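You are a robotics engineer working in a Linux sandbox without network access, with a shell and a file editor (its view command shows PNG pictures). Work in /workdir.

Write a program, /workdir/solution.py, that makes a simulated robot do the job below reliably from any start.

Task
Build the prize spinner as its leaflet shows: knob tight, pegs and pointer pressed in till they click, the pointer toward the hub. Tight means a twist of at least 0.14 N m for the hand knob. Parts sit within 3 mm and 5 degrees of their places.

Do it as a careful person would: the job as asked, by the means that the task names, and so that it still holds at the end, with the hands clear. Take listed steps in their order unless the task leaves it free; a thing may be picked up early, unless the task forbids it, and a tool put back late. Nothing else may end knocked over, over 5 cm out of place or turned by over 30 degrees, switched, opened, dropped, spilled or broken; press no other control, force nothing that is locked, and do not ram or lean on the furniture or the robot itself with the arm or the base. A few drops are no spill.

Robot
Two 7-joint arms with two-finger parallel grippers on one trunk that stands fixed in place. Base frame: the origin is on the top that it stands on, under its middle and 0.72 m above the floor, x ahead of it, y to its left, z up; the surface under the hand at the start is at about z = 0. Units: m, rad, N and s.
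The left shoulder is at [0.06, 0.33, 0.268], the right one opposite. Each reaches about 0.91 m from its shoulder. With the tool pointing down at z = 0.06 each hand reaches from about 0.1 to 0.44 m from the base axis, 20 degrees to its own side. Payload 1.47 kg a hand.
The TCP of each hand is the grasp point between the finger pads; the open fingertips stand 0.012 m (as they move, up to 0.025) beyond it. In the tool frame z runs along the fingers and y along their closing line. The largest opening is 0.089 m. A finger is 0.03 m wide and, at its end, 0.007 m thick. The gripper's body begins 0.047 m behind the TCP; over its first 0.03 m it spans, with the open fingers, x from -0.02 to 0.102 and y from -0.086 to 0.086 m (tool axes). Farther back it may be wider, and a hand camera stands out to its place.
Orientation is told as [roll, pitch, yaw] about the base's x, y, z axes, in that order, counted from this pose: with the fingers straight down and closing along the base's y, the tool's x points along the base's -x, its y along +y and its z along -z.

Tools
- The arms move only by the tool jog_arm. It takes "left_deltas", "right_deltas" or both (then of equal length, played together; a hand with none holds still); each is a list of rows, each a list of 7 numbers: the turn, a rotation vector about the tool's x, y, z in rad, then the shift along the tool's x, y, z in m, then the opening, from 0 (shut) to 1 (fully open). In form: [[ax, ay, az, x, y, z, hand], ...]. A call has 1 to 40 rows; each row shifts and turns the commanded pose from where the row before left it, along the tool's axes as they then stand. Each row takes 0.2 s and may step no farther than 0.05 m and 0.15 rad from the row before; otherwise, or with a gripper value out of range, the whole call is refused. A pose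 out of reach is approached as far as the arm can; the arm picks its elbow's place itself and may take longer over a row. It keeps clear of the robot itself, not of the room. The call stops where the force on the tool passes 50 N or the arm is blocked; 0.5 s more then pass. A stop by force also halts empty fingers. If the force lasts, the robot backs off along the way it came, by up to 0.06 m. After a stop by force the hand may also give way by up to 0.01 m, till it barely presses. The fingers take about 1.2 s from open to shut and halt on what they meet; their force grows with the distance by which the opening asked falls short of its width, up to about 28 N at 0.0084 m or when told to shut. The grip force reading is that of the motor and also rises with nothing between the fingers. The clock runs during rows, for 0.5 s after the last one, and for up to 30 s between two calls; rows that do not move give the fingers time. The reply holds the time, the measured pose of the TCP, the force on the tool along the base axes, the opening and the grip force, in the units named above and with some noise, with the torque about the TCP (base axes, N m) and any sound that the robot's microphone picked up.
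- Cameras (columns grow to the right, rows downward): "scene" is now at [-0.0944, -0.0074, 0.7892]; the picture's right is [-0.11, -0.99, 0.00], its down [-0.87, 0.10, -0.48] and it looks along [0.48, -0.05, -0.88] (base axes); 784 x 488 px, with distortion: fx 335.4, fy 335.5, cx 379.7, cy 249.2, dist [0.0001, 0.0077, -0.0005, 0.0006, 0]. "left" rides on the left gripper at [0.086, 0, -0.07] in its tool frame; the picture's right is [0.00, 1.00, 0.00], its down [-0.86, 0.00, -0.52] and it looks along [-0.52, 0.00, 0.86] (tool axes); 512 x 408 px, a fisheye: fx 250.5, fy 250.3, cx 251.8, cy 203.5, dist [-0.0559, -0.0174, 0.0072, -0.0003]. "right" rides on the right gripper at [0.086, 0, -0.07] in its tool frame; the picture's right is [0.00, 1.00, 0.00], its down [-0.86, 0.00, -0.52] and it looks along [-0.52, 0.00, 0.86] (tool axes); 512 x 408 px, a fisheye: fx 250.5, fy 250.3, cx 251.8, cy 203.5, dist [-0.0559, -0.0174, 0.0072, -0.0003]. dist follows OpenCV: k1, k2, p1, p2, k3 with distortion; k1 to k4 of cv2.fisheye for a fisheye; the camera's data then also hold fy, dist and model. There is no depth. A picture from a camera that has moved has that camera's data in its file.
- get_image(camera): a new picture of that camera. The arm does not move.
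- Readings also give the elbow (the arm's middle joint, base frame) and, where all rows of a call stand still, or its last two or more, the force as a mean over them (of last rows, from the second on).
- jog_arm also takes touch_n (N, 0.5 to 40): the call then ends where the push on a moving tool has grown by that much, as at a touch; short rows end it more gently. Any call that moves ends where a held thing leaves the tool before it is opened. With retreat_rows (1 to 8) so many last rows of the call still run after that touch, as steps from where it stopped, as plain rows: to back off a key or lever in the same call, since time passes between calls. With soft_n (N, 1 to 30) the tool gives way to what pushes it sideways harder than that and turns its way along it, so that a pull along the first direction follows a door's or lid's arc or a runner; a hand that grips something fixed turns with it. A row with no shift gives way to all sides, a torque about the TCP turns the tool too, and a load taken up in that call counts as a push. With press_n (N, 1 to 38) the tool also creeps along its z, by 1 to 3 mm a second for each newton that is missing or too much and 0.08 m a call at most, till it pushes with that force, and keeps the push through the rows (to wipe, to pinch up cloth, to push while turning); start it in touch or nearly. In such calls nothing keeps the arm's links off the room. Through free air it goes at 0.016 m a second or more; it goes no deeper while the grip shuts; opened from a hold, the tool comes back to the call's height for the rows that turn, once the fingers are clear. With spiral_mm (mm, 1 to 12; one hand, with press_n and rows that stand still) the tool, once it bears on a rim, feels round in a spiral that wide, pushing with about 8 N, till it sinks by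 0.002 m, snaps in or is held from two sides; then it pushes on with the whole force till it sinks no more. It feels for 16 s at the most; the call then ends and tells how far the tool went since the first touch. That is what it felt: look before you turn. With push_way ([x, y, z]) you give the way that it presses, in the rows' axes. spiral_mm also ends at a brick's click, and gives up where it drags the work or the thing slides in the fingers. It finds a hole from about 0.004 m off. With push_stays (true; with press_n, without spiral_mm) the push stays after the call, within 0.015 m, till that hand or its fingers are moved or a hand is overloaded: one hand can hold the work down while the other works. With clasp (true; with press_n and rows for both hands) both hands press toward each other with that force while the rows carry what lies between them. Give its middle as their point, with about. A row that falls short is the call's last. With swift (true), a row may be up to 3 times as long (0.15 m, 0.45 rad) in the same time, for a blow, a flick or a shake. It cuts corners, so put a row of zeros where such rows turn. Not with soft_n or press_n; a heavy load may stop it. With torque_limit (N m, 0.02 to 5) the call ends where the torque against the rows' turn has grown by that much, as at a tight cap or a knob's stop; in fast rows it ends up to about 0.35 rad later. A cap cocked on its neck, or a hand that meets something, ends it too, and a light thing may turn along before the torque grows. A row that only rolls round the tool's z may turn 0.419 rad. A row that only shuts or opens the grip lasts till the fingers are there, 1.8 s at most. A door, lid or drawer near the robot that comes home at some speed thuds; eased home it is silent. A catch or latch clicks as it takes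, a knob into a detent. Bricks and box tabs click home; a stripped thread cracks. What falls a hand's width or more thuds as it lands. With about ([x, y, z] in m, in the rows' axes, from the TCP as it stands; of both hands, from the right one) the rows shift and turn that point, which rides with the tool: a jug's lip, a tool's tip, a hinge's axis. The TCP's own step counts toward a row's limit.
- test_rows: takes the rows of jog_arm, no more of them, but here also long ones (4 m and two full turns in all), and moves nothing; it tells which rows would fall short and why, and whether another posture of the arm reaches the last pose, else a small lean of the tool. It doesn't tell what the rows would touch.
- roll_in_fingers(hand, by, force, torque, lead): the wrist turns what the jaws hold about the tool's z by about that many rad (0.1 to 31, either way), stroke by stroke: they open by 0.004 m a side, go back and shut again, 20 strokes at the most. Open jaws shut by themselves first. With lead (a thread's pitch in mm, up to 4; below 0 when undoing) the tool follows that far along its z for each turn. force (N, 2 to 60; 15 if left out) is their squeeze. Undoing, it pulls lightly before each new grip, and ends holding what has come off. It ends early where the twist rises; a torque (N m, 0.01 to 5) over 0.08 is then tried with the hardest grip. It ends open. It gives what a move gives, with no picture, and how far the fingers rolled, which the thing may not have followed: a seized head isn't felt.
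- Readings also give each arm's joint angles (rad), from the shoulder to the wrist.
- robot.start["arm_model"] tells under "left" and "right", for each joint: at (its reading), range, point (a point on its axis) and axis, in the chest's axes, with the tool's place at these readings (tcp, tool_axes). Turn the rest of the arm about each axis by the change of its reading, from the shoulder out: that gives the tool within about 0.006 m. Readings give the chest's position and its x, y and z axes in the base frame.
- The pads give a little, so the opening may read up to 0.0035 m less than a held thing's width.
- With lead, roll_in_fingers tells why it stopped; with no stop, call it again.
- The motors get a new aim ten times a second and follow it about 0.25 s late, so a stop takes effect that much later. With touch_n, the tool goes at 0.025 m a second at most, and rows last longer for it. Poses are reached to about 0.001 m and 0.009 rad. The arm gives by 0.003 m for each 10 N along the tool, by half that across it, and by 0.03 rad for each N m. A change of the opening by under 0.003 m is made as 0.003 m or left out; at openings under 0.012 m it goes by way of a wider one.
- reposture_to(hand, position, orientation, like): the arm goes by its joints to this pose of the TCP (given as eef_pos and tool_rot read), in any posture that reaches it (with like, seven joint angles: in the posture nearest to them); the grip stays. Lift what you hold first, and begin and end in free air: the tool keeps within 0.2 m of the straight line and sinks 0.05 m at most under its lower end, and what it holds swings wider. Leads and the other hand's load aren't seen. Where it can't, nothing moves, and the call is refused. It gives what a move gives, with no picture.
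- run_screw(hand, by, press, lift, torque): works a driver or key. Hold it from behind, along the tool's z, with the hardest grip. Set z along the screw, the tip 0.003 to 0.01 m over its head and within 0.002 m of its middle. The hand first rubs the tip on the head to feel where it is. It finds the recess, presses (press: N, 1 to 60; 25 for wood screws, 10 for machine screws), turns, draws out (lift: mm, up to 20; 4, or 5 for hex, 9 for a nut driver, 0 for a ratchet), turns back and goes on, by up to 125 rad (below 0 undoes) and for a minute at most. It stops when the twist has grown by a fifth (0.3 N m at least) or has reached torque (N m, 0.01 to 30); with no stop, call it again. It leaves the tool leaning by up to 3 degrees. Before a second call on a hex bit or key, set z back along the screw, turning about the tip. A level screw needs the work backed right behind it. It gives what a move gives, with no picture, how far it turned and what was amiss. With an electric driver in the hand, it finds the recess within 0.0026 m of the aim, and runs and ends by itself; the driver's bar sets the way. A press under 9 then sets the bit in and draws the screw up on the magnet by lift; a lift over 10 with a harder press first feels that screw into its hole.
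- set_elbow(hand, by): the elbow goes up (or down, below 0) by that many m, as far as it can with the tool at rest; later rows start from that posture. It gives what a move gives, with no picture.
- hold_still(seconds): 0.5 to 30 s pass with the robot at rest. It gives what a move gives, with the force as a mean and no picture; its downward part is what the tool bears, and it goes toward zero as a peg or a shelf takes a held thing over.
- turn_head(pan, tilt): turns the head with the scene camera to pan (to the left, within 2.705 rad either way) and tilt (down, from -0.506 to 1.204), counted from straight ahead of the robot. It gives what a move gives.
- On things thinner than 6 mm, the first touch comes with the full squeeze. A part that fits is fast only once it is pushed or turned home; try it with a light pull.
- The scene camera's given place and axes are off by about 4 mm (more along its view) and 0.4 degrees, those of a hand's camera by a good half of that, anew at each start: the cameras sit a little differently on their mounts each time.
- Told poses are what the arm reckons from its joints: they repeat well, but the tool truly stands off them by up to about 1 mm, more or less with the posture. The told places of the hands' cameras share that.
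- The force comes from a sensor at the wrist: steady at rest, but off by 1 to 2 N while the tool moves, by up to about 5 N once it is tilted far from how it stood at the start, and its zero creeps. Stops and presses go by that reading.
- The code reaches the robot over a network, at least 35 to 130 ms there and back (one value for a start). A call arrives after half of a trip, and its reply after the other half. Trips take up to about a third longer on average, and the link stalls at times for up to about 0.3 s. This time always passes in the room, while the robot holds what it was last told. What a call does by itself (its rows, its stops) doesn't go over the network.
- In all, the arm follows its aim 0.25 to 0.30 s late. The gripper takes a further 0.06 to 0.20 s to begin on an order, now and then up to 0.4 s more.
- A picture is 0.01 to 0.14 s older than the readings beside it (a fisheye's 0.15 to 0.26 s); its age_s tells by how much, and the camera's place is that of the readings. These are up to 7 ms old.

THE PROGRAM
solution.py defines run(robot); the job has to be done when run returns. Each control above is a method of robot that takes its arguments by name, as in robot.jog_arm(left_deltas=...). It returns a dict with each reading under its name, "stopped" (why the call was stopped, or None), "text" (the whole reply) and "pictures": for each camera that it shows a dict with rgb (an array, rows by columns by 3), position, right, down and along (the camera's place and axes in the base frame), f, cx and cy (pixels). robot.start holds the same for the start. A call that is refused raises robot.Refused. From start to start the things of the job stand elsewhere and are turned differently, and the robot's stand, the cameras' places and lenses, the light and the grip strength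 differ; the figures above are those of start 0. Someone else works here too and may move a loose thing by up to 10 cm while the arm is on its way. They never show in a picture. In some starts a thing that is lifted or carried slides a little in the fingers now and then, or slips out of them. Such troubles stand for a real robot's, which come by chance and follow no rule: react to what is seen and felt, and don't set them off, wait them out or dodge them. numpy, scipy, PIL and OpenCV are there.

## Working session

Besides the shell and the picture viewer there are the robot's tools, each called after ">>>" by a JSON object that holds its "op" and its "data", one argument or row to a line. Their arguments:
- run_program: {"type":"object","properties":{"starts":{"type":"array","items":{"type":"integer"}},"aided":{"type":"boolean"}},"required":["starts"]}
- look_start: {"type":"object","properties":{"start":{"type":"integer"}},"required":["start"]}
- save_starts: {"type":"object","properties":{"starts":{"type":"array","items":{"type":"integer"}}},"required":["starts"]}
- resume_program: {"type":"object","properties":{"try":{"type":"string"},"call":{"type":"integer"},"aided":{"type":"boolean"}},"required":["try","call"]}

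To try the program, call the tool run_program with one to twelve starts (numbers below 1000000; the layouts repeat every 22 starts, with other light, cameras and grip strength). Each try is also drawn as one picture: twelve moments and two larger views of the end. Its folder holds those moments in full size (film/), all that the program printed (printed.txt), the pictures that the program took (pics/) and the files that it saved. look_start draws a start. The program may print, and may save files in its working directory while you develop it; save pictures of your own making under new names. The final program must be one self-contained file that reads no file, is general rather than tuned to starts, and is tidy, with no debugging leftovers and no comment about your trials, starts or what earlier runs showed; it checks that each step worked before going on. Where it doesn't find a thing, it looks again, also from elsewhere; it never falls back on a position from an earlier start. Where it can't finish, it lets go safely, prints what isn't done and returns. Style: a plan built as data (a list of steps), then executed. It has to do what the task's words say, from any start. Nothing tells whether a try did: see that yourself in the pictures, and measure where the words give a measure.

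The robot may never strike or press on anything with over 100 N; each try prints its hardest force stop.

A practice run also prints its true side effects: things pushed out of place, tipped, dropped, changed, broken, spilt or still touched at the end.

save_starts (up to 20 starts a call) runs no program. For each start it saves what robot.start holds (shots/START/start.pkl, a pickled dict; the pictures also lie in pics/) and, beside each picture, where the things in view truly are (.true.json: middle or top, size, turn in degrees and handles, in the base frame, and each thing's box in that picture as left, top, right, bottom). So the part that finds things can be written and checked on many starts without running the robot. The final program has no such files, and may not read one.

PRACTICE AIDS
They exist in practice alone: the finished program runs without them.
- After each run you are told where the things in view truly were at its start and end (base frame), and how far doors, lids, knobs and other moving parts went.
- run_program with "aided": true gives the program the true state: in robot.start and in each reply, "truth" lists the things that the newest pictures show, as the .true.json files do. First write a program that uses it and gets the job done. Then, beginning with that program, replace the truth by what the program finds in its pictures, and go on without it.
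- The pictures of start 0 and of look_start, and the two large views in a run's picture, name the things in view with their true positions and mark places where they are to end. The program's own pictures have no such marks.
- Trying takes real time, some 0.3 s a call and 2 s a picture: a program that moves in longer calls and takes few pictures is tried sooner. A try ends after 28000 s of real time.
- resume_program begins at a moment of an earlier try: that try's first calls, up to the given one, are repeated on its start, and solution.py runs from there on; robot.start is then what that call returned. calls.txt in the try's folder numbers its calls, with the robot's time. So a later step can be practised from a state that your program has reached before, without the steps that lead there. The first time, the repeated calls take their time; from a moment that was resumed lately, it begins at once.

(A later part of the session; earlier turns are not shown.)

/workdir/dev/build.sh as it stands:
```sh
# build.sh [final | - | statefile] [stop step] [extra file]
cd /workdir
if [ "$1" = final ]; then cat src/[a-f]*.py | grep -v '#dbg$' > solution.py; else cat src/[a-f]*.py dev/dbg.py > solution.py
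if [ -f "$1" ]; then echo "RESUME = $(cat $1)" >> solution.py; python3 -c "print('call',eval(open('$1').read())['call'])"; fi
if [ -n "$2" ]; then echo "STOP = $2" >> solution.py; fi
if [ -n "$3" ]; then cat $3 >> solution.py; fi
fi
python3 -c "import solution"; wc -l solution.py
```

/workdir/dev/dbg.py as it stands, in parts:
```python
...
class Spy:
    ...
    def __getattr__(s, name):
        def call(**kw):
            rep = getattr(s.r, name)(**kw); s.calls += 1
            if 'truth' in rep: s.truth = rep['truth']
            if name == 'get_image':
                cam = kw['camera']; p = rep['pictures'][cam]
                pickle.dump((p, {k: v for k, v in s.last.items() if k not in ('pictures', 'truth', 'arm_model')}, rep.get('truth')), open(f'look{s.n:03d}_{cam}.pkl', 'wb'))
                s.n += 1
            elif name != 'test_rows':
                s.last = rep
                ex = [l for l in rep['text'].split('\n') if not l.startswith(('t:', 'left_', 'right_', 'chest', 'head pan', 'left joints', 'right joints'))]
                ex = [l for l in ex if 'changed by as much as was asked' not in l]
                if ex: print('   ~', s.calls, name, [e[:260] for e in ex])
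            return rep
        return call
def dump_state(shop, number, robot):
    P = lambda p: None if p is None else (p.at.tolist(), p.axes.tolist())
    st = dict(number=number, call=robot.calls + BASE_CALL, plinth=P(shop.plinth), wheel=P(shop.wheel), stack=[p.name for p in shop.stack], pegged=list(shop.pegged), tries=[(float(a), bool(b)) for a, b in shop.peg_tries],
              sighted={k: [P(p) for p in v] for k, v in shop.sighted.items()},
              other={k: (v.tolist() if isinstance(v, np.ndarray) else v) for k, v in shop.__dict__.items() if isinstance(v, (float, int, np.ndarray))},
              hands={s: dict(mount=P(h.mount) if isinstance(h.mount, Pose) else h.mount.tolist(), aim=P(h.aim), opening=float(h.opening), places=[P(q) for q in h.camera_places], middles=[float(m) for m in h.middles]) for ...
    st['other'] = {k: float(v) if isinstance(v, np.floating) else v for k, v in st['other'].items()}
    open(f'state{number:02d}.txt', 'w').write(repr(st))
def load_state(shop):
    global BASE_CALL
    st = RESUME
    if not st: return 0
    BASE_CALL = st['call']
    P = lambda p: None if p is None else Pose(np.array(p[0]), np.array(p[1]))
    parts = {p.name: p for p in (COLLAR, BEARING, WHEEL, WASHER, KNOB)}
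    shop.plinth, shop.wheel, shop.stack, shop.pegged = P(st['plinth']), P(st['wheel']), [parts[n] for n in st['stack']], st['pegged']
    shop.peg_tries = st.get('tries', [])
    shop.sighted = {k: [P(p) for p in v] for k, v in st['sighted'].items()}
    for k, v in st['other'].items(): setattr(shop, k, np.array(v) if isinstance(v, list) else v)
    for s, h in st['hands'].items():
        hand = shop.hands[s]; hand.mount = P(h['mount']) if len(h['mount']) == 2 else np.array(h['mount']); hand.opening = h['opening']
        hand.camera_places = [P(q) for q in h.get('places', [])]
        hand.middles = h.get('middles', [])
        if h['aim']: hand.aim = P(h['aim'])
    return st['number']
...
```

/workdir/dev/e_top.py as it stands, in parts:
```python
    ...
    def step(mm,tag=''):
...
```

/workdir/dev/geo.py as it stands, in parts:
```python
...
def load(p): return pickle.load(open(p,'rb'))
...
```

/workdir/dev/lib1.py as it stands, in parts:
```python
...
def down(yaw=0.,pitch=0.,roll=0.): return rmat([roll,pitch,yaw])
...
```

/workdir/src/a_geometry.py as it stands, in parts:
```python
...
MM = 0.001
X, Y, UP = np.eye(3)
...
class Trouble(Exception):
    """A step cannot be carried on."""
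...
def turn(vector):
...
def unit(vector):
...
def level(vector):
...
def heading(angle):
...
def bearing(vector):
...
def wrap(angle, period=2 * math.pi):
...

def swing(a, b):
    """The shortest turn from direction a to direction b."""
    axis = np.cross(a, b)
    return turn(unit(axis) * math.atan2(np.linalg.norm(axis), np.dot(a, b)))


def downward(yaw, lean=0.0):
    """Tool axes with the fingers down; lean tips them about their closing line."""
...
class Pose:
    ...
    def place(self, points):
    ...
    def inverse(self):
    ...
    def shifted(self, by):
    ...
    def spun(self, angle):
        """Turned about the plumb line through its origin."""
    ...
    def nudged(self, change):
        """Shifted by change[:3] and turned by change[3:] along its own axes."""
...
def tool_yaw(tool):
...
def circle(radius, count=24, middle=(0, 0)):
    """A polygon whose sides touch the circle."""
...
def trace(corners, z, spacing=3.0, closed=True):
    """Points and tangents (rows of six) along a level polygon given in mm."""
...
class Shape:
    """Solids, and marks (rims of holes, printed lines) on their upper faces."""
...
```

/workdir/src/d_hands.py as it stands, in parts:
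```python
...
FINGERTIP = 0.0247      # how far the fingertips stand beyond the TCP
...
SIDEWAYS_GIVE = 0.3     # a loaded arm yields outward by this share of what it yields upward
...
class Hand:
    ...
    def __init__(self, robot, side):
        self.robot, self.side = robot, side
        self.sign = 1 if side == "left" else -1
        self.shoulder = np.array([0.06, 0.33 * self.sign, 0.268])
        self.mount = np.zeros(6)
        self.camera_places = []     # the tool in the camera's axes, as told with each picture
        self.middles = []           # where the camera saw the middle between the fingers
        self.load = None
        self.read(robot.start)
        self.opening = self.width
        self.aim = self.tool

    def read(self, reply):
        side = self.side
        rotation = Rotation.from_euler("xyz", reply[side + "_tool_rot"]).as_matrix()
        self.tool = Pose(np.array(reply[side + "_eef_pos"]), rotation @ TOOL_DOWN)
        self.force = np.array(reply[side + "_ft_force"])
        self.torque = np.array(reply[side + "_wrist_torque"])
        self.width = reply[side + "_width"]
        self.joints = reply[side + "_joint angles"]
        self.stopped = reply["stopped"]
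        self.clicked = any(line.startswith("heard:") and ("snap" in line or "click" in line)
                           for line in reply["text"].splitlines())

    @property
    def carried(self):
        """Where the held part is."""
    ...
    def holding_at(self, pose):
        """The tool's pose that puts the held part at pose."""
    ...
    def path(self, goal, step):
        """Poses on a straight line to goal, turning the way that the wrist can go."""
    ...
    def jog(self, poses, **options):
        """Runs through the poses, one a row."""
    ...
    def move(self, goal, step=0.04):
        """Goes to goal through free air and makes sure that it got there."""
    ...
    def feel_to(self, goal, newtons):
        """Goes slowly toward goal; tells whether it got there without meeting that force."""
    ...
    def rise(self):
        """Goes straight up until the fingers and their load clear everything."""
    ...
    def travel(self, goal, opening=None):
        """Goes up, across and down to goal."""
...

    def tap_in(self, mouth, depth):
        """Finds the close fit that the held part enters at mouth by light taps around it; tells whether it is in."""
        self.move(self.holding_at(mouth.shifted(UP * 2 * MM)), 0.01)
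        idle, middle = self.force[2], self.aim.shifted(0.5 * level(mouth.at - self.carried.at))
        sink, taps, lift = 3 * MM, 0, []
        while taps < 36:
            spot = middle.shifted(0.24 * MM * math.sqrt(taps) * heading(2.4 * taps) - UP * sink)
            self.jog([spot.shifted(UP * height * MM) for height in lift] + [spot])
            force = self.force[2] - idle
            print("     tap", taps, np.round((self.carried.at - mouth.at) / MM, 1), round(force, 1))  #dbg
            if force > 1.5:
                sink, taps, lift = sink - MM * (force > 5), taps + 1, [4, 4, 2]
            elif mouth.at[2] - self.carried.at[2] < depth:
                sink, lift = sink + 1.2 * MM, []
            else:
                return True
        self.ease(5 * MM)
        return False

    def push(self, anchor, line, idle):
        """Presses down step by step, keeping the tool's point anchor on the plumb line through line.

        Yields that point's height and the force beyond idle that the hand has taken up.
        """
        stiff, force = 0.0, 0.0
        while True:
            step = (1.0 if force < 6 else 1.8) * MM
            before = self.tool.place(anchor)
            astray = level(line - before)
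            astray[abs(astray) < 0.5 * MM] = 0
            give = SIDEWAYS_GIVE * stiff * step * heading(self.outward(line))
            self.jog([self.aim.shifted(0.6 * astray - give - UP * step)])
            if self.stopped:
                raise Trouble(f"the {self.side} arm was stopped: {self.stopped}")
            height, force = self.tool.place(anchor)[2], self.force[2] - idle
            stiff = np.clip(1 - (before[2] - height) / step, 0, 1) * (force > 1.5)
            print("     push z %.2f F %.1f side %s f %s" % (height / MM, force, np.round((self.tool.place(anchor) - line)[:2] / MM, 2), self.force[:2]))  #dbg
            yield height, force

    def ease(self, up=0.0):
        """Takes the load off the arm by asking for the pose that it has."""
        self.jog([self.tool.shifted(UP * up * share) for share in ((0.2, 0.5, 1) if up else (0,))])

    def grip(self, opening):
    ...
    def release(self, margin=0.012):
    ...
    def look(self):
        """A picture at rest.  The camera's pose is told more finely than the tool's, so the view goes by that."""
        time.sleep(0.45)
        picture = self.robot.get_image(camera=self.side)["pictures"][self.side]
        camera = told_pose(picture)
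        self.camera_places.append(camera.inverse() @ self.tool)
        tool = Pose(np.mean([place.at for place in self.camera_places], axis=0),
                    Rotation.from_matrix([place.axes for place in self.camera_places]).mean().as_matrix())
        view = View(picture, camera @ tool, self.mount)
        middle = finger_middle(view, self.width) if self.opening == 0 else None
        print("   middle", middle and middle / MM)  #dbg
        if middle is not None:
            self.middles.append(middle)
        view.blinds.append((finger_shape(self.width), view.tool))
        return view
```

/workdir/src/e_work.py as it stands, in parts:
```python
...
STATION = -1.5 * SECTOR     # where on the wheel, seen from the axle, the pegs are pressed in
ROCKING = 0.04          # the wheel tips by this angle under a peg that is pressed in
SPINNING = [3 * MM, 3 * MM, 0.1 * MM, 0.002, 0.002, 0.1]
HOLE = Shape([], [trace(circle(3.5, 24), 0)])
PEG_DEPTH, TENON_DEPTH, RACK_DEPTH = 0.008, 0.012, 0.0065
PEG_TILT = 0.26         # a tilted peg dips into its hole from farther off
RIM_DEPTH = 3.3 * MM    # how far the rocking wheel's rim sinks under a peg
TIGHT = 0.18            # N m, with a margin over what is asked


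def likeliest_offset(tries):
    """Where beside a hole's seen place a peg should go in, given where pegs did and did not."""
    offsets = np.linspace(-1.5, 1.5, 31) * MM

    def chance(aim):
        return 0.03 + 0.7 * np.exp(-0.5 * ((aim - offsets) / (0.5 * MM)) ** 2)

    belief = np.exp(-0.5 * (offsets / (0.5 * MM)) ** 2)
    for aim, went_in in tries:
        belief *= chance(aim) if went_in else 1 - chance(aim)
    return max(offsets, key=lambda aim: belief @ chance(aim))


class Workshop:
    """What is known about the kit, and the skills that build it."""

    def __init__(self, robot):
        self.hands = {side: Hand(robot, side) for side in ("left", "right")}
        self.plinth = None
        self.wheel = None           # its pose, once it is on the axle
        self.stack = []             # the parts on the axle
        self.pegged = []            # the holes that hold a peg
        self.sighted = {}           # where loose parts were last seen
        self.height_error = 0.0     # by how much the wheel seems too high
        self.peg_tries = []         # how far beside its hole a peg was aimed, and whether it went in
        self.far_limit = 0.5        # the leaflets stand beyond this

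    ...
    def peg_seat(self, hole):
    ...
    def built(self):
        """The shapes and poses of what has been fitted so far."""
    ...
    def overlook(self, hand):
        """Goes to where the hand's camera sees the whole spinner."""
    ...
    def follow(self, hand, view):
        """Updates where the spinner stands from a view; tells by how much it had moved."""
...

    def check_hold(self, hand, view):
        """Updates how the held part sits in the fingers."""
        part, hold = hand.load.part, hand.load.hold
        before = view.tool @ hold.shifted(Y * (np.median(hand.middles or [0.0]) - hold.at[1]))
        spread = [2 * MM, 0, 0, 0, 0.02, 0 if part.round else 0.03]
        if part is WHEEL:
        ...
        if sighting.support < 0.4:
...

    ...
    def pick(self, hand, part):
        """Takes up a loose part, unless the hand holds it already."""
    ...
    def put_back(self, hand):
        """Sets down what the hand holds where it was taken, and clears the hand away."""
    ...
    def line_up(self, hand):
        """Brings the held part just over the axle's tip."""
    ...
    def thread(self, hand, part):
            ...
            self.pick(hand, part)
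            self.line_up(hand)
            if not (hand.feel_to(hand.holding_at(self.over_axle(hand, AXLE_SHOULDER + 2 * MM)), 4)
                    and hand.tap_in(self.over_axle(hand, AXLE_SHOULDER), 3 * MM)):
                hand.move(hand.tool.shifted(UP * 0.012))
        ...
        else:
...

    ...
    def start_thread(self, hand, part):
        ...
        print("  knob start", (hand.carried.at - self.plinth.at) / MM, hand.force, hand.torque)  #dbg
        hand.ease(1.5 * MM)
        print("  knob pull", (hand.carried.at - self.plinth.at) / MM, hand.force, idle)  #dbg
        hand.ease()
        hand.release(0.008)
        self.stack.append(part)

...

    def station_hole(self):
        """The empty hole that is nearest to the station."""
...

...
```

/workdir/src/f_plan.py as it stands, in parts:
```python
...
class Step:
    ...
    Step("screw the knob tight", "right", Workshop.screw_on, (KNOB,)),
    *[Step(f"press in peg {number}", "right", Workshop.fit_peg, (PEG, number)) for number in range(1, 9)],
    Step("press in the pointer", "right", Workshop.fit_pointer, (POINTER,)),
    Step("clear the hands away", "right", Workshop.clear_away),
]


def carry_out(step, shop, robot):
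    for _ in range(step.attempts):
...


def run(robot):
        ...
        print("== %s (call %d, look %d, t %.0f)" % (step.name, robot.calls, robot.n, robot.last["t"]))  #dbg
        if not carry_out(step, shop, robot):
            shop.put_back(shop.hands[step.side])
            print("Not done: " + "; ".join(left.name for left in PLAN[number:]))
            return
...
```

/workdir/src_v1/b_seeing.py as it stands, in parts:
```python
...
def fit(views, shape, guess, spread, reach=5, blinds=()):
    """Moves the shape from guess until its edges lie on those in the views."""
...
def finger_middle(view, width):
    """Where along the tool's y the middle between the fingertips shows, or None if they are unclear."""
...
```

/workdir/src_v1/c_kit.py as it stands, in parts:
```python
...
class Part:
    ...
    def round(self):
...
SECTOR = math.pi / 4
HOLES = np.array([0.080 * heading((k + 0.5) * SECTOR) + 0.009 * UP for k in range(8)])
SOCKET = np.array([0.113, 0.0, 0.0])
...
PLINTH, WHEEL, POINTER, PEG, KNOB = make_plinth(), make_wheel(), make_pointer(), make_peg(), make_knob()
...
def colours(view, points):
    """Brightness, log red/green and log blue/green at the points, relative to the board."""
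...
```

```bash
cd /workdir; grep -v '^$' runs/037_start0/printed.txt | cut -c1-300
```

```text
  search pointer [(array([ 372.3, -244.3,   14. ]), 0.96)]
  near pointer [(array([ 372.6, -244.7,   14. ]), 0.92)]
  gripped 0.0221 [0.5532 0.4841 0.6   ]
   centred by 0.3278823265574493
   hold pointer [-0.4306 -0.0001 -0.0001] [ 0.     -0.2956 -1.4627] sup 0.75 125
picked [('spinner plinth', [303.0, -83.0, 55.0], 0, -91.0), ('wheel pointer', [366.0, -245.0, 167.0], 1, -91.0)]
over [('spinner plinth', [303.0, -83.0, 55.0], 0, -91.0), ('wheel pointer', [385.0, -85.0, 98.0], 0, -90.0)]
   hold pointer [ 1.3105  0.0337 -0.0065] [-0.     -1.2266  0.9899] sup 0.83 123
  plinth [278.1468 -82.6058  36.4909] -1.1380650254742333 0.9372009038925171 104
  socket [278.3256 -82.5826  36.4909] 1.0 28
over [('spinner plinth', [303.0, -83.0, 55.0], 0, -91.0), ('wheel pointer', [385.0, -85.0, 76.0], 1, -91.0)]
   hold pointer [ 0.1311  0.0011 -0.0035] [-0.     -0.062   0.1709] sup 0.79 124
  plinth [277.8475 -82.8467  36.319 ] -1.1332057430213205 0.9370167255401611 88
  socket [277.9764 -82.922   36.319 ] 1.0 11
TRY 0 0 at [-0.11  0.37  0.88] 0.0/-0.3 0.5/0.8 0.9/1.7 2.3/1.5 3.2/0.9 4.5/0.4 5.5/0.2 [-0.21  0.02 -5.52]
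  up 4.9/-0.7 2.6/-0.3 1.8/-0.2 -0.6/-0.1 -1.5/0.0
TRY 0 0 at [-0.21  0.07  1.68] -0.5/-0.6 0.9/-0.3 1.6/-0.2 2.7/0.0 3.8/0.1 5.0/0.0 [-0.11  0.14 -5.02]
  up 3.0/-0.2 2.1/-0.4 -0.2/-0.1 -0.8/-0.2 -3.0/0.0
TRY 0 -0.5 at [ 0.09 -1.1   1.49] -0.4/0.0 0.3/0.6 0.6/1.9 3.0/0.3 3.4/1.4 4.4/0.7 5.7/0.1 [ 0.19 -0.26 -5.72]
  up 5.0/-1.9 2.5/-0.8 1.5/-0.8 -0.5/-0.1 -1.4/-0.2
TRY 0 0.5 at [0.38 0.59 0.79] 0.1/-0.2 1.5/-0.3 1.4/-0.3 2.7/-0.1 3.6/0.1 4.8/-0.1 6.0/0.0 [-0.22  0.29 -6.01]
  up 4.1/-0.1 2.9/-0.2 0.8/-0.4 0.0/-0.3 -2.1/0.0
TRY 0.5 0 at [ 0.58 -0.71  1.59] -0.3/-0.5 1.1/0.0 2.0/0.1 3.5/-0.1 3.4/-0.2 4.9/0.0 6.2/-0.4 [ 0.38  0.19 -6.21]
  up 4.0/-0.4 2.9/-0.3 0.8/0.0 -0.4/-0.3 -1.4/-0.3
TRY -0.5 0 at [-0.92  0.39  1.29] -0.4/-0.1 0.8/0.5 1.2/1.6 2.7/1.0 3.2/1.8 4.3/1.3 5.4/0.5 [-0.72 -0.11 -5.41]
  up 4.9/-0.8 2.6/0.0 1.7/-0.1 -0.2/-0.2 -1.3/-0.3
TRY 0 -1 at [-0.01 -1.04  0.89] 0.0/0.4 0.4/1.6 0.6/1.6 0.9/4.3 3.1/1.3 3.5/1.3 5.2/1.4 [-0.15 -0.41 -5.21]
  up 4.8/-0.5 4.2/-1.7 2.1/-1.0 -0.4/0.0 -1.7/-0.1
TRY 0 1 at [0.28 1.19 1.29] -0.3/0.1 -0.1/2.4 0.0/4.6 0.0/6.1 [ 0.37  1.47 -0.02]
  up -0.1/2.4 -0.1/0.9 -1.7/-0.6
TRY 1 0 at [ 1.48 -0.01  1.49] -0.2/-0.2 0.1/1.8 0.2/4.0 0.2/6.2 [ 1.2   0.09 -0.22]
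  up 1.6/-1.5 -1.0/-0.1 -1.9/-0.5
TRY -1 0 at [-0.72 -0.11  1.69] -0.6/0.2 0.6/0.0 0.8/1.7 1.2/1.8 3.5/1.0 4.4/0.9 6.1/-0.6 [-1.16 -0.71 -6.11]
  up 4.3/-0.5 3.0/-0.1 1.3/-0.2 0.1/-0.3 -1.9/-0.3
TRY 0 0 at [ 0.58 -0.31  1.39] -0.1/-0.4 1.0/0.3 0.9/3.0 1.0/4.7 1.3/5.9 4.9/0.1 6.1/-0.3 [-0.32 -0.31 -6.11]
  up 4.7/-0.5 2.6/-0.4 1.6/-0.2 0.2/-0.6 -1.8/-0.5
TRY 0 0 at [ 0.48 -0.21  0.79] -0.2/-0.3 1.0/0.3 1.2/2.5 2.8/0.1 4.3/0.0 5.2/-0.1 [-0.12 -0.61 -5.21]
  up 3.3/-0.5 2.2/-0.3 -0.1/-0.3 -0.9/-0.2 -2.9/-0.1
   ~ 181 jog_arm ['heard: snap']
FINAL -0.3/0.0 0.7/0.1 1.0/2.0 2.1/-0.3 3.2/-0.3 4.5/-0.1 4.5/0.0 6.3/0.1 7.6/0.1 7.6/-0.1 9.0/-0.1 9.9/-0.3 10.4/1.5 10.4/2.6 10.8/4.7 10.8/6.7 11.0/10.5 11.1/13.5 11.3/14.6 13.7/13.5 SNAP
held [('spinner plinth', [303.0, -83.0, 55.0], 0, -91.0), ('wheel pointer', [385.0, -85.0, 56.0], 0, -92.0)]
released [('spinner plinth', [303.0, -83.0, 55.0], 0, -91.0), ('wheel pointer', [385.0, -85.0, 56.0], 0, -92.0)]
end [('spinner plinth', [303.0, -83.0, 55.0], 0, -91.0), ('wheel pointer', [385.0, -85.0, 56.0], 0, -92.0)]
```

```bash
cd /workdir && sed -n '1,/== press in peg 1/p' runs/020_start0/printed.txt | grep -v -e "middle" -e settle | cut -c1-230 | tail -48
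```

```text
  near wheel [(array([405.9, 268.5,  12. ]), 0.97)]
  gripped 0.0331 [-0.109  -0.2687 -0.1473]
   hold wheel [-0.2979 -0.6636 -0.0797] [-0.083   0.0194  2.2567] sup 0.94 181
   follow [280.9208 -82.7494  34.1848] yaw -0.79 tilt 0.03 sup 1.00 axle [280.9208 -82.7494  34.1848]
   hold wheel [ 0.4642  0.2914 -0.0309] [-0.0699  0.0441  0.0218] sup 0.94 181
  lowered to [278.8518 -81.9834  60.6359] [ 0.   0.6 -1.9]
   follow [278.7531 -82.1422  58.468 ] yaw -0.69 tilt 0.12 sup 0.94 axle [278.7531 -82.1422  36.    ]
  seated wheel [ 0.     0.    -0.532] 1.0
== set up the right camera (call 84, look 21, t 98)
  calibrate right [ 1.7878  0.5258 -0.236 ] [0.0226 0.1367 0.1013] [278.2102 -82.4998  59.7181] 0.1553439166009815 0.13914194892736761
== put the washer on the axle (call 93, look 25, t 112)
  search washer [(array([ 366.6, -402.9,   20. ]), 0.86)]
  near washer [(array([ 365.3, -402.5,   20. ]), 0.78)]
  gripped 0.026 [0.3067 0.0877 0.    ]
   hold washer [ 0.4684 -0.7233 -0.0212] [-0.2617 -0.3359  0.    ] sup 0.85 46
   hold washer [-0.1796  0.6215 -0.024 ] [ 0.2882 -0.2891 -0.    ] sup 0.89 49
   follow [278.1854 -82.5715  60.074 ] yaw -1.14 tilt 0.10 sup 0.93 axle [278.1854 -82.5715  36.    ]
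  lowered to [278.8818 -82.0406  91.8708] [ 0.2 -0.3  0.2]
put the washer on the axle: the washer did not slide onto the axle
   hold washer [ 0.2122 -0.4392 -0.0149] [0.0183 0.3773 0.    ] sup 0.88 46
   follow [277.8945 -82.7178  59.6645] yaw -1.13 tilt 0.15 sup 0.93 axle [277.8945 -82.7178  36.    ]
  lowered to [278.3176 -82.3443  91.6562] [-0.7 -0.6  0.8]
put the washer on the axle: the washer did not slide onto the axle
   hold washer [-0.2203  0.6007 -0.0172] [-0.0709  0.2812  0.    ] sup 0.87 50
   follow [278.1115 -82.44    59.887 ] yaw -1.13 tilt 0.11 sup 0.92 axle [278.1115 -82.44    36.    ]
  lowered to [278.1227 -82.4519  87.4386] [-0.5  0.3  0.3]
   follow [277.9787 -82.4719  59.6651] yaw -1.12 tilt 0.03 sup 0.96 axle [277.9787 -82.4719  36.    ]
  seated washer [-0.0529 -0.2146 -0.566 ] 0.8781949877738953
== screw the knob tight (call 135, look 32, t 157)
  search knob [(array([ 367.1, -324.7,   12. ]), 0.8)]
  near knob [(array([ 367.4, -323.7,   12. ]), 0.8)]
  gripped 0.0319 [0.2275 0.019  0.3   ]
   hold knob [-0.9103 -0.6722  0.0176] [-0.4902  0.3145  0.    ] sup 0.69 41
   hold knob [-0.7134 -0.2191 -0.0015] [ 0.0066  0.2324 -0.    ] sup 0.89 41
   follow [278.2075 -82.6348  59.6971] yaw -1.13 tilt 0.01 sup 0.94 axle [278.2075 -82.6348  36.    ]
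  knob touch [278.0858 -82.7438  97.6145] [ 0.6  1.2 -0.6]
  knob start [277.6944 -82.4784  97.4114] [ 1.6 -1.5  4.5] [0.07 0.08 0.02]
   ~ 152 roll_in_fingers ['fingers rolled: 16.755', 'strokes: 6']
  rolled [276.528  -82.46    93.2298] None [ 0.3 -0.3  0. ]
   ~ 153 roll_in_fingers ['fingers rolled: 15.708', 'strokes: 6']
  rolled [275.6382 -82.6863  90.0263] None [ 0.3 -0.1  0.2]
   ~ 154 roll_in_fingers ['fingers rolled: 4.084', 'strokes: 4', 'stopped: the twist at the wrist rose to the torque asked for']
  rolled [280.7893 -82.2603  89.3426] the twist at the wrist rose to the torque asked for [0.1 0.1 0.1]
  twist 0.18 -175.38157893526255
  twist 0.22 -176.01183250990647
   follow [278.3747 -82.8769  59.7793] yaw -1.03 tilt 0.14 sup 0.92 axle [278.3747 -82.8769  36.    ]
  seated knob [-0.0864  0.118   0.43  ] 0.8292232751846313
== press in peg 1 (call 161, look 37, t 349)
```

```bash
cd /workdir && rm -rf src_v2 && cp -r src src_v2 && python3 - <<'E'
import re
p='src/d_hands.py'; s=open(p).read()
s=s.replace('''        self.load = None
        self.read(robot.start)
        self.opening = self.width
        self.aim = self.tool
''','''        self.load = None
        self.clicked = False
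        self.read(robot.start)
        self.tare()
        self.opening = self.width
        self.aim = self.tool
''')
s=s.replace('''        self.joints = reply[side + "_joint angles"]
        self.stopped = reply["stopped"]
        self.clicked = any(line.startswith("heard:") and ("snap" in line or "click" in line)
                           for line in reply["text"].splitlines())
''','''        self.squeeze = reply[side + "_grip_force"]
        self.joints = reply[side + "_joint angles"]
        self.stopped = reply["stopped"]
        self.clicked |= any(line.startswith("heard:") and ("snap" in line or "click" in line)
                            for line in reply["text"].splitlines())

    def tare(self):
        """From now on pressure and clicked tell what is new."""
        self.idle, self.clicked = self.force[2], False

    @property
    def pressure(self):
        """How hard the hand pushes down."""
        return self.force[2] - self.idle
''')
i=s.index('    def tap_in'); j=s.index('    def ease')
s=s[:i]+'''    def tap_in(self, mouth, depth):
        """Finds the close fit that the held part enters at mouth by light taps around it; tells whether it is in."""
        self.move(self.holding_at(mouth.shifted(UP * 2 * MM)), 0.01)
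        self.tare()
        middle = self.aim.shifted(0.5 * level(mouth.at - self.carried.at))
        sink, taps, lift = 3 * MM, 0, []
        while taps < 36:
            spot = middle.shifted(sunflower(taps) - UP * sink)
            self.jog([spot.shifted(UP * height * MM) for height in lift] + [spot])
            print("     tap", taps, np.round((self.carried.at - mouth.at) / MM, 1), round(self.pressure, 1))  #dbg
            if self.pressure > 1.5:
                sink, taps, lift = sink - MM * (self.pressure > 5), taps + 1, [4, 4, 2]
            elif mouth.at[2] - self.carried.at[2] < depth:
                sink, lift = sink + 1.2 * MM, []
            else:
                return True
        self.ease(5 * MM)
        return False

    def push(self, anchor, line, step):
        """Presses down step by step, keeping the tool's point anchor on the plumb line through line.

        Yields that point's height after each step.
        """
        stiff = 0.0
        while True:
            before = self.tool.place(anchor)
            astray = level(line - before)
            astray[abs(astray) < 0.5 * MM] = 0
            give = SIDEWAYS_GIVE * stiff * step * heading(self.outward(line))
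            self.jog([self.aim.shifted(0.6 * astray - give - UP * step)])
            if self.stopped:
                raise Trouble(f"the {self.side} arm was stopped: {self.stopped}")
            height = self.tool.place(anchor)[2]
            stiff = np.clip(1 - (before[2] - height) / step, 0, 1) * (self.pressure > 1.5)
            print("     push z %.2f F %.1f side %s f %s" % (height / MM, self.pressure, np.round((self.tool.place(anchor) - line)[:2] / MM, 2), self.force[:2]))  #dbg
            yield height

    def wring(self):
        """Twists the held part to and fro about its upright axis, which eases a tight fit."""
        axis = Pose(self.carried.at)
        arm = axis.inverse() @ self.aim
        self.jog([axis.spun(angle) @ arm for angle in (0.08, 0.14, 0.04, -0.08, -0.14, -0.04, 0)])
        print("     push z %.2f F %.1f side [0 0] f [0 0]" % (self.carried.at[2] / MM, self.pressure))  #dbg

    def tug(self, height):
        """Lifts the held part by up to height, but stops if it is held fast; tells whether it is."""
        self.ease()
        start = self.aim
        for share in np.linspace(0, 1, round(height / (1.4 * MM)) + 1)[1:]:
            self.jog([start.shifted(UP * height * share)])
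            print("     tug %.1f %.1f" % ((self.tool.at[2] - start.at[2]) / MM, self.pressure))  #dbg
            if self.pressure < -2:
                self.jog(self.path(start, 3 * MM))
                return True
        return False

'''+s[j:]
s=s.replace('''        middle = finger_middle(view, self.width) if self.opening == 0 else None
        print("   middle", middle and middle / MM)  #dbg
''','''        middle = finger_middle(view, self.width) if self.load else None
''')
open(p,'w').write(s)

p='src/a_geometry.py'; s=open(p).read()
s=s.replace('''def swing(a, b):''','''def sunflower(number):
    """The numbered point of a pattern that fills the ground around its middle evenly."""
    return 0.25 * MM * math.sqrt(number) * heading(2.4 * number)


def swing(a, b):''')
open(p,'w').write(s)

p='src/e_work.py'; s=open(p).read()
i=s.index('def likeliest_offset'); j=s.index('class Workshop')
s=s[:i]+s[j:]
s=s.replace('''RIM_DEPTH = 3.3 * MM    # how far the rocking wheel's rim sinks under a peg
''','''RIM_DEPTH = 3.0 * MM    # how far the rocking wheel's rim sinks under a peg
HOLDING = 0.36          # a peg stays put in the fingers up to this share of their squeeze
''')
s=s.replace('''        self.sighted = {} ''','''        self.proud = None           # the hole whose peg has not clicked yet
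        self.pointer = None         # its pose, once it is in the socket
        self.sighted = {} ''')
s=s.replace('''        self.peg_tries = []         # how far beside its hole a peg was aimed, and whether it went in
''','''        self.peg_offsets = []       # how far beside its hole's seen place each peg went in
''')
s=s.replace('''    def check_hold(self, hand, view):''','''    def survey(self, hand):
        """Sees afresh where the spinner stands and which holes hold a peg."""
        self.overlook(hand)
        view = hand.look()
        self.follow(hand, view)
        if self.wheel:
            held = [(hand.load.part.shape, view.tool @ hand.load.hold)] if hand.load else []
            blinds = held + self.built()
            self.plinth = max((fit([view], PLINTH.shape, self.plinth.spun(angle), [0, 0, 0, 0, 0, 0.05], 5, blinds)
                               for angle in np.radians(np.arange(-45, 46, 3))), key=lambda s: s.support).pose
            for hole in range(8):  #dbg
                a = fit([view], HOLE, Pose(self.wheel.place(HOLES[hole])), [MM, MM, 0, 0, 0, 0], 2, held)  #dbg
                b = fit([view], PEG.shape, self.peg_seat(hole), [MM, MM, 0, 0, 0, 0], 2, held + blinds[len(held):len(held) + len(self.stack)])  #dbg
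                print("   survey", hole, hole in self.pegged, "hole %.2f %d peg %.2f %d" % (a.support, a.count, b.support, b.count), colours(view, self.wheel.place(HOLES[[hole]])))  #dbg
            print("   plinth yaw %.2f" % np.degrees(self.plinth.yaw))  #dbg

    def check_hold(self, hand, view):''')
s=s.replace('''        self.line_up(hand)
        idle = hand.force[2]
''','''        self.line_up(hand)
        hand.tare()
''')
s=s.replace('''        hand.ease(1.5 * MM)
        print("  knob pull", (hand.carried.at - self.plinth.at) / MM, hand.force, idle)  #dbg
        hand.ease()
        hand.release(0.008)
''','''        if not hand.tug(4 * MM):
            raise Trouble("the knob has not caught the thread")
        hand.release(0.008)
''')
i=s.index('    def station_hole'); 
s=s[:i]+'''    def hole_bearing(self, hole):
        """How far the hole lies anticlockwise from the station."""
        return wrap(self.wheel.yaw + bearing(HOLES[hole]) - self.plinth.yaw - STATION)

    def empty_holes(self):
        return [hole for hole in range(len(HOLES)) if hole not in self.pegged]

    def station_hole(self):
        return min(self.empty_holes(), key=lambda hole: abs(self.hole_bearing(hole)))

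    def over_hole(self, hand, point, tilt=ROCKING):
        """The tool's pose that holds the peg's end at point, its top tilted outward, with the camera outside."""
        outward = bearing(point - self.wheel.at)
        upright = Pose(point).spun(outward + math.pi - tool_yaw(hand.holding_at(Pose(point))))
        return hand.holding_at(Pose(point, turn(tilt * np.cross(UP, heading(outward))) @ upright.axes))

    def aim_peg(self, hand):
        """Holds the peg over the next hole and sees both in one picture; gives the hole and its mouth."""
        for _ in range(3):
            if abs(self.hole_bearing(self.station_hole())) > 0.6 * SECTOR:
                self.put_back(hand)
                raise Trouble("the wheel has spun on")
            mouth = self.wheel.place(HOLES[self.station_hole()])
            hand.travel(self.over_hole(hand, mouth + UP * 0.023))
            view = hand.look()
            self.check_hold(hand, view)
            self.follow(hand, view)
            hole = self.station_hole()
            rim = fit([view], HOLE, Pose(self.wheel.place(HOLES[hole])), [MM, MM, 0, 0, 0, 0], 3,
                      [(PEG.shape, view.tool @ hand.load.hold)])
            print("   rim", (rim.pose.at - self.wheel.place(HOLES[hole])) @ view.tool.axes / MM, "sup %.2f" % rim.support, rim.count)  #dbg
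            if rim.support > 0.7 and rim.count >= 14 and np.linalg.norm(rim.pose.at - mouth) < 0.012:
                return hole, rim.pose.at
        raise Trouble("the next hole is not to be seen")

    def enter_hole(self, hand, mouth, attempt):
        """Slides the tilted peg across the hole, rights it and pushes lightly; tells whether it sank in."""
        outward = unit(level(mouth - self.wheel.at))
        along = np.cross(UP, outward)
        side, radial, _ = sunflower(attempt)
        target = mouth + along * (side + sum(self.peg_offsets) / (len(self.peg_offsets) + 0.5)) + outward * radial / 2

        def pose(tilt, out, height):
            return self.over_hole(hand, target + (outward * out + UP * height) * MM, tilt)

        hand.move(pose(PEG_TILT, -1.5, 3), 0.01)
        hand.tare()
        hand.jog([pose(PEG_TILT, -1.5, height) for height in (1.5, 0, -1.2)])
        offset = (hand.carried.at - mouth) @ along
        hand.jog([pose(PEG_TILT, out, -2) for out in (-1.5, -0.9, -0.3, 0.3, 0.9, 0.9)]
                 + [pose(*row) for row in np.linspace([PEG_TILT, 0.9, -2], [ROCKING, 0.2, -3.6], 6)[1:]])
        print("  try %d aim %.2f at %.2f out %.2f F %.1f" % (attempt, (target - mouth) @ along / MM, offset / MM, (hand.carried.at - mouth) @ outward / MM, hand.pressure))  #dbg
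        depths, forces = [mouth[2] - hand.carried.at[2]], [hand.pressure]
        firm, softness = max(2.5, forces[0]), 0.0
        steps = hand.push(hand.load.hold.at, target + outward * 0.2 * MM, 1 * MM)
        while firm < 5 and forces[-1] < min(firm + 4.5, 8) and depths[-1] < RIM_DEPTH + PEG_DEPTH:
            depths.append(mouth[2] - next(steps))
            forces.append(max(hand.pressure, forces[-1]))
            if forces[-1] > firm + 2:
                softness = (depths[-1] - np.interp(firm, forces, depths)) / (forces[-1] - firm)
                if softness < 0.08 * MM:
                    break
        print("   slope %.2f" % (softness / MM))  #dbg
        if softness > 0.18 * MM or hand.clicked:
            self.peg_offsets.append(offset)
            return True
        slid = np.interp(firm, forces, depths) - RIM_DEPTH - 0.08 * MM * (firm - 2.5)
        if abs(slid) > 0.8 * MM:
            print("   slid", slid / MM)  #dbg
            hand.load.hold = hand.load.hold.nudged(np.r_[UP * 0.7 * slid, 0, 0, 0])
        return firm >= 5 and hand.tug(depths[-1] + 4 * MM)

    def wedge_peg(self, hand, mouth, wrings):
        """Pushes the peg on as hard as the fingers can hold it."""
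        line = mouth + level(hand.carried.at - mouth) @ np.cross(UP, unit(mouth - self.wheel.at)) * np.cross(UP, unit(mouth - self.wheel.at))
        line = line - 0.5 * MM * unit(level(mouth - self.wheel.at))
        for height in hand.push(hand.load.hold.at, line, 1.4 * MM):
            if hand.pressure > HOLDING * hand.squeeze and not hand.clicked:
                hand.wring()
                wrings -= 1
            if hand.clicked or not wrings or height < mouth[2] - RIM_DEPTH - PEG_DEPTH - MM:
                return

    def set_peg(self, hand):
        """Leaves the held peg standing fast in the next hole, between the loosened fingers."""
        for attempt in range(16):
            if hand.load.hold.at[2] < FINGERTIP + PEG.grip_height - 4 * MM:
                self.put_back(hand)
                self.pick(hand, PEG)
            hole, mouth = self.aim_peg(hand)
            if self.enter_hole(hand, mouth, attempt):
                self.wedge_peg(hand, mouth, 3)
                if hand.clicked:
                    break
                if hand.tug(0.011):
                    self.wedge_peg(hand, mouth, 1)
                    break
            else:
                hand.ease(0.01)
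        else:
            raise Trouble("the peg does not find its hole")
        self.pegged.append(hole)
        self.proud = None if hand.clicked else hole
        self.wheel = self.wheel.spun(wrap(bearing(hand.carried.at - self.wheel.at) - bearing(self.peg_seat(hole).at - self.wheel.at)))
        hand.ease(2.5 * MM)
        hand.release(1.5 * MM)

    def press_home(self, hand, name, top):
        """Presses with the shut fingers on the top of a part that stands in its hole, until it clicks."""
        over = Pose(top + UP * (FINGERTIP + 8 * MM), downward(tool_yaw(hand.tool)))
        hand.grip(hand.width + 0.01)
        hand.move(hand.aim.shifted(UP * max(0.0, over.at[2] + 4 * MM - hand.aim.at[2])), 0.01)
        hand.travel(over, 0.0)
        hand.grip(0.0)
        hand.move(over.shifted(UP * -7 * MM))
        hand.tare()
        for height in hand.push(UP * FINGERTIP, top, 1.6 * MM):
            if hand.clicked or hand.pressure > 28 or height < top[2] - 0.014:
                break
        hand.ease(0.012)
        if not hand.clicked:
            raise Trouble(f"the {name} did not click")

    def fit_peg(self, hand, part, number):
        """Presses a peg into the next hole until it clicks."""
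        if len(self.pegged) < number:
            if not hand.load:
                self.turn_wheel(hand)
            self.pick(hand, part)
            self.set_peg(hand)
        if self.proud is not None:
            self.press_home(hand, part.name, self.peg_seat(self.proud).at + UP * (part.height + 6 * MM))
            self.proud = None

    def turn_wheel(self, hand):
        """Turns the wheel by its pegs until an empty hole is at the station, or else until it stands as it was put on."""
        for _ in range(10):
            if self.empty_holes():
                angle = min((SECTOR / 2 - self.hole_bearing(hole)) % (2 * math.pi) for hole in self.empty_holes()) - SECTOR / 2
            else:
                angle = wrap(self.plinth.yaw - self.wheel.yaw)
            if abs(angle) < (SECTOR / 2 if self.empty_holes() else 0.05):
                return
            angle = np.clip(angle, -SECTOR, 1.25 * SECTOR)
            hole = min(self.pegged, key=lambda hole: abs(self.hole_bearing(hole) + angle / 2 - SECTOR / 2))
            self.straddle(hand, hole)
            self.crank(hand, angle)
            self.follow(hand, hand.look())
        raise Trouble("the wheel does not stay where it is turned")

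    def straddle(self, hand, hole):
        """Takes a seated peg loosely between the fingers."""
        def around_peg():
            seat = self.peg_seat(hole).at
            return Pose(seat + UP * (PEG.grip_height + 2 * MM + FINGERTIP), downward(bearing(seat - self.wheel.at) + math.pi))

        if np.linalg.norm(hand.tool.at - around_peg().at) > 0.009:
            for _ in range(3):
                over = around_peg().shifted(UP * 0.024)
                hand.travel(over, PEG.width + 0.02)
                self.follow(hand, hand.look())
                if np.linalg.norm(level(around_peg().at - over.at)) < 3 * MM:
                    break
            if not hand.feel_to(around_peg(), 4):
                raise Trouble("the fingers met the peg")
            hand.grip(PEG.width + 1.5 * MM)

    def crank(self, hand, angle):
        """Turns the wheel by the peg that stands loosely between the fingers."""
        axle = Pose(self.wheel.at)
        arm = axle.inverse() @ hand.aim
        count = max(1, math.ceil(abs(angle) / 0.07))
        shares = 0.5 - 0.5 * np.cos(np.linspace(0, math.pi, count + 1)[1:])
        hand.jog([axle.spun(angle * share) @ arm for share in shares])
        self.wheel = self.wheel.spun(angle)
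        hand.grip(PEG.width + 0.014)
        hand.rise()

    def set_pointer(self, hand):
        """Leaves the held pointer standing in its socket."""
        hand.travel(hand.holding_at(self.plinth @ Pose(SOCKET + UP * 0.025)))
        view = hand.look()
        self.check_hold(hand, view)
        if self.follow(hand, view) > 5 * MM:
            raise Trouble("the spinner has been moved")
        blinds = self.built() + [(POINTER.shape, view.tool @ hand.load.hold)]
        self.plinth = fit([view], PLINTH.shape, self.plinth, [MM, MM, 0, 0, 0, 0.05], 8, blinds).pose
        socket = fit([view], SOCKET_RIM, self.plinth, [MM, MM, 0, 0, 0, 0], 3, blinds)
        print("  socket", socket.pose.at / MM, np.degrees(socket.pose.yaw), socket.support, socket.count)  #dbg
        if socket.support < 0.6:
            raise Trouble("the socket is not to be seen")
        mouth = socket.pose @ Pose(SOCKET)
        if not hand.feel_to(hand.holding_at(mouth.shifted(UP * 3 * MM)), 4) or not hand.tap_in(mouth, 3 * MM):
            raise Trouble("the pointer missed its socket")
        for height in hand.push(hand.load.hold.at, hand.carried.at, 1.6 * MM):
            if hand.pressure > 5 or height < mouth.at[2] - TENON_DEPTH - 5 * MM:
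                break
        if height > mouth.at[2] - TENON_DEPTH / 2:
            hand.ease(0.012)
            raise Trouble("the pointer sticks in its socket")
        self.pointer = mouth.shifted(UP * -TENON_DEPTH)
        hand.ease()
        hand.release(2 * MM)

    def fit_pointer(self, hand, part):
        """Presses the pointer into its socket, its tip toward the hub."""
        if not self.pointer:
            self.pick(hand, part)
            self.set_pointer(hand)
        self.press_home(hand, part.name, self.pointer.at + UP * (part.height + 2 * MM))

    def inspect(self, hand):
        """Looks the finished spinner over."""
        self.survey(hand)

    def recover(self, hand):
        """Frees the hand after a trouble and looks at the spinner again."""
        if not hand.load and hand.opening < 0.06:
            hand.grip(hand.width + 0.008)
        hand.rise()
        if self.plinth and hand.mount.any():
            self.survey(hand)
'''
s=s.replace('''HOLE = Shape([], [trace(circle(3.5, 24), 0)])
''','''HOLE = Shape([], [trace(circle(3.5, 24), 0)])
SOCKET_RIM = Shape([], [PLINTH.shape.marks])
''')
open(p,'w').write(s)

p='src/f_plan.py'; s=open(p).read()
s=s.replace('''    *[Step(f"press in peg {number}", "right", Workshop.fit_peg, (PEG, number)) for number in range(1, 9)],
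''','''    *[step for number in range(1, len(HOLES) + 1) for step in (
        Step(f"press in peg {number}", "right", Workshop.fit_peg, (PEG, number)),
        Step(f"turn the wheel on after peg {number}", "right", Workshop.turn_wheel))],
''')
s=s.replace('''    Step("clear the hands away", "right", Workshop.clear_away),
''','''    Step("look the spinner over", "right", Workshop.inspect),
    Step("clear the hand away", "right", Workshop.park),
''')
i=s.index('def carry_out'); j=s.index('def run')
s=s[:i]+'''def attempt(name, skill, shop, hand, *details):
    """Runs a skill; tells whether it worked."""
    try:
        skill(shop, hand, *details)
    except (Trouble, hand.robot.Refused) as trouble:
        print(f"{name}: {trouble}")
        return False
    return True


def carry_out(step, shop):
    hand = shop.hands[step.side]
    for _ in range(step.attempts):
        if attempt(step.name, step.skill, shop, hand, *step.details):
            return True
        attempt("look again", Workshop.recover, shop, hand)
    attempt("let go", Workshop.put_back, shop, hand)
    return False


'''+s[j:]
s=s.replace('''        if not carry_out(step, shop, robot):
            shop.put_back(shop.hands[step.side])
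''','''        if not carry_out(step, shop):
''')
open(p,'w').write(s)

p='dev/dbg.py'; s=open(p).read()
s=s.replace("tries=[(float(a), bool(b)) for a, b in shop.peg_tries],","offsets=[float(a) for a in shop.peg_offsets],")
s=s.replace("shop.peg_tries = st.get('tries', [])","shop.peg_offsets = st.get('offsets', [])")
s=s.replace('''                s.n += 1
''','''                s.n += 1
                if 'truth' in rep:
                    tcp = np.array(s.last[cam + '_eef_pos'])
                    print('   T look', s.n - 1, np.round(tcp * 1000).tolist(), [(t['name'].split()[-1], *np.round(np.array(t['centre']) * 1000).astype(int).tolist(), t['tilt']) for t in rep['truth'] if np.linalg.norm(np.array(t['centre']) - tcp + [0, 0, .025]) < .04])
                hs = [l for l in rep['text'].split('\\n') if l.startswith('heard')]
                if hs: print('   ~ (image)', hs)
''')
open(p,'w').write(s)
E
sh dev/build.sh
```

```text
1448 solution.py
```

```bash
cd /workdir && python3 - <<'E'
p='src/e_work.py'; s=open(p).read()
i=s.index('        line = mouth + level(hand.carried'); j=s.index('        for height in hand.push(hand.load.hold.at, line, 1.4')
s=s[:i]+'''        line = mouth - 0.5 * MM * unit(level(mouth - self.wheel.at))
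'''+s[j:]
s=s.replace('''        if np.linalg.norm(hand.tool.at - around_peg().at) > 0.009:
''','''        astray = hand.tool.place(UP * FINGERTIP) - around_peg().place(UP * FINGERTIP)
        if np.linalg.norm(level(astray)) > 6 * MM or astray[2] > 4 * MM:
''')
open(p,'w').write(s)
E
cat >> dev/dbg.py <<'E'
_run = run
def run(robot):
    try: _run(robot)
    except Exception:
        import traceback; print(traceback.format_exc())
    print("\n" * 3000)
E
sh dev/build.sh
```

```text
1454 solution.py
```

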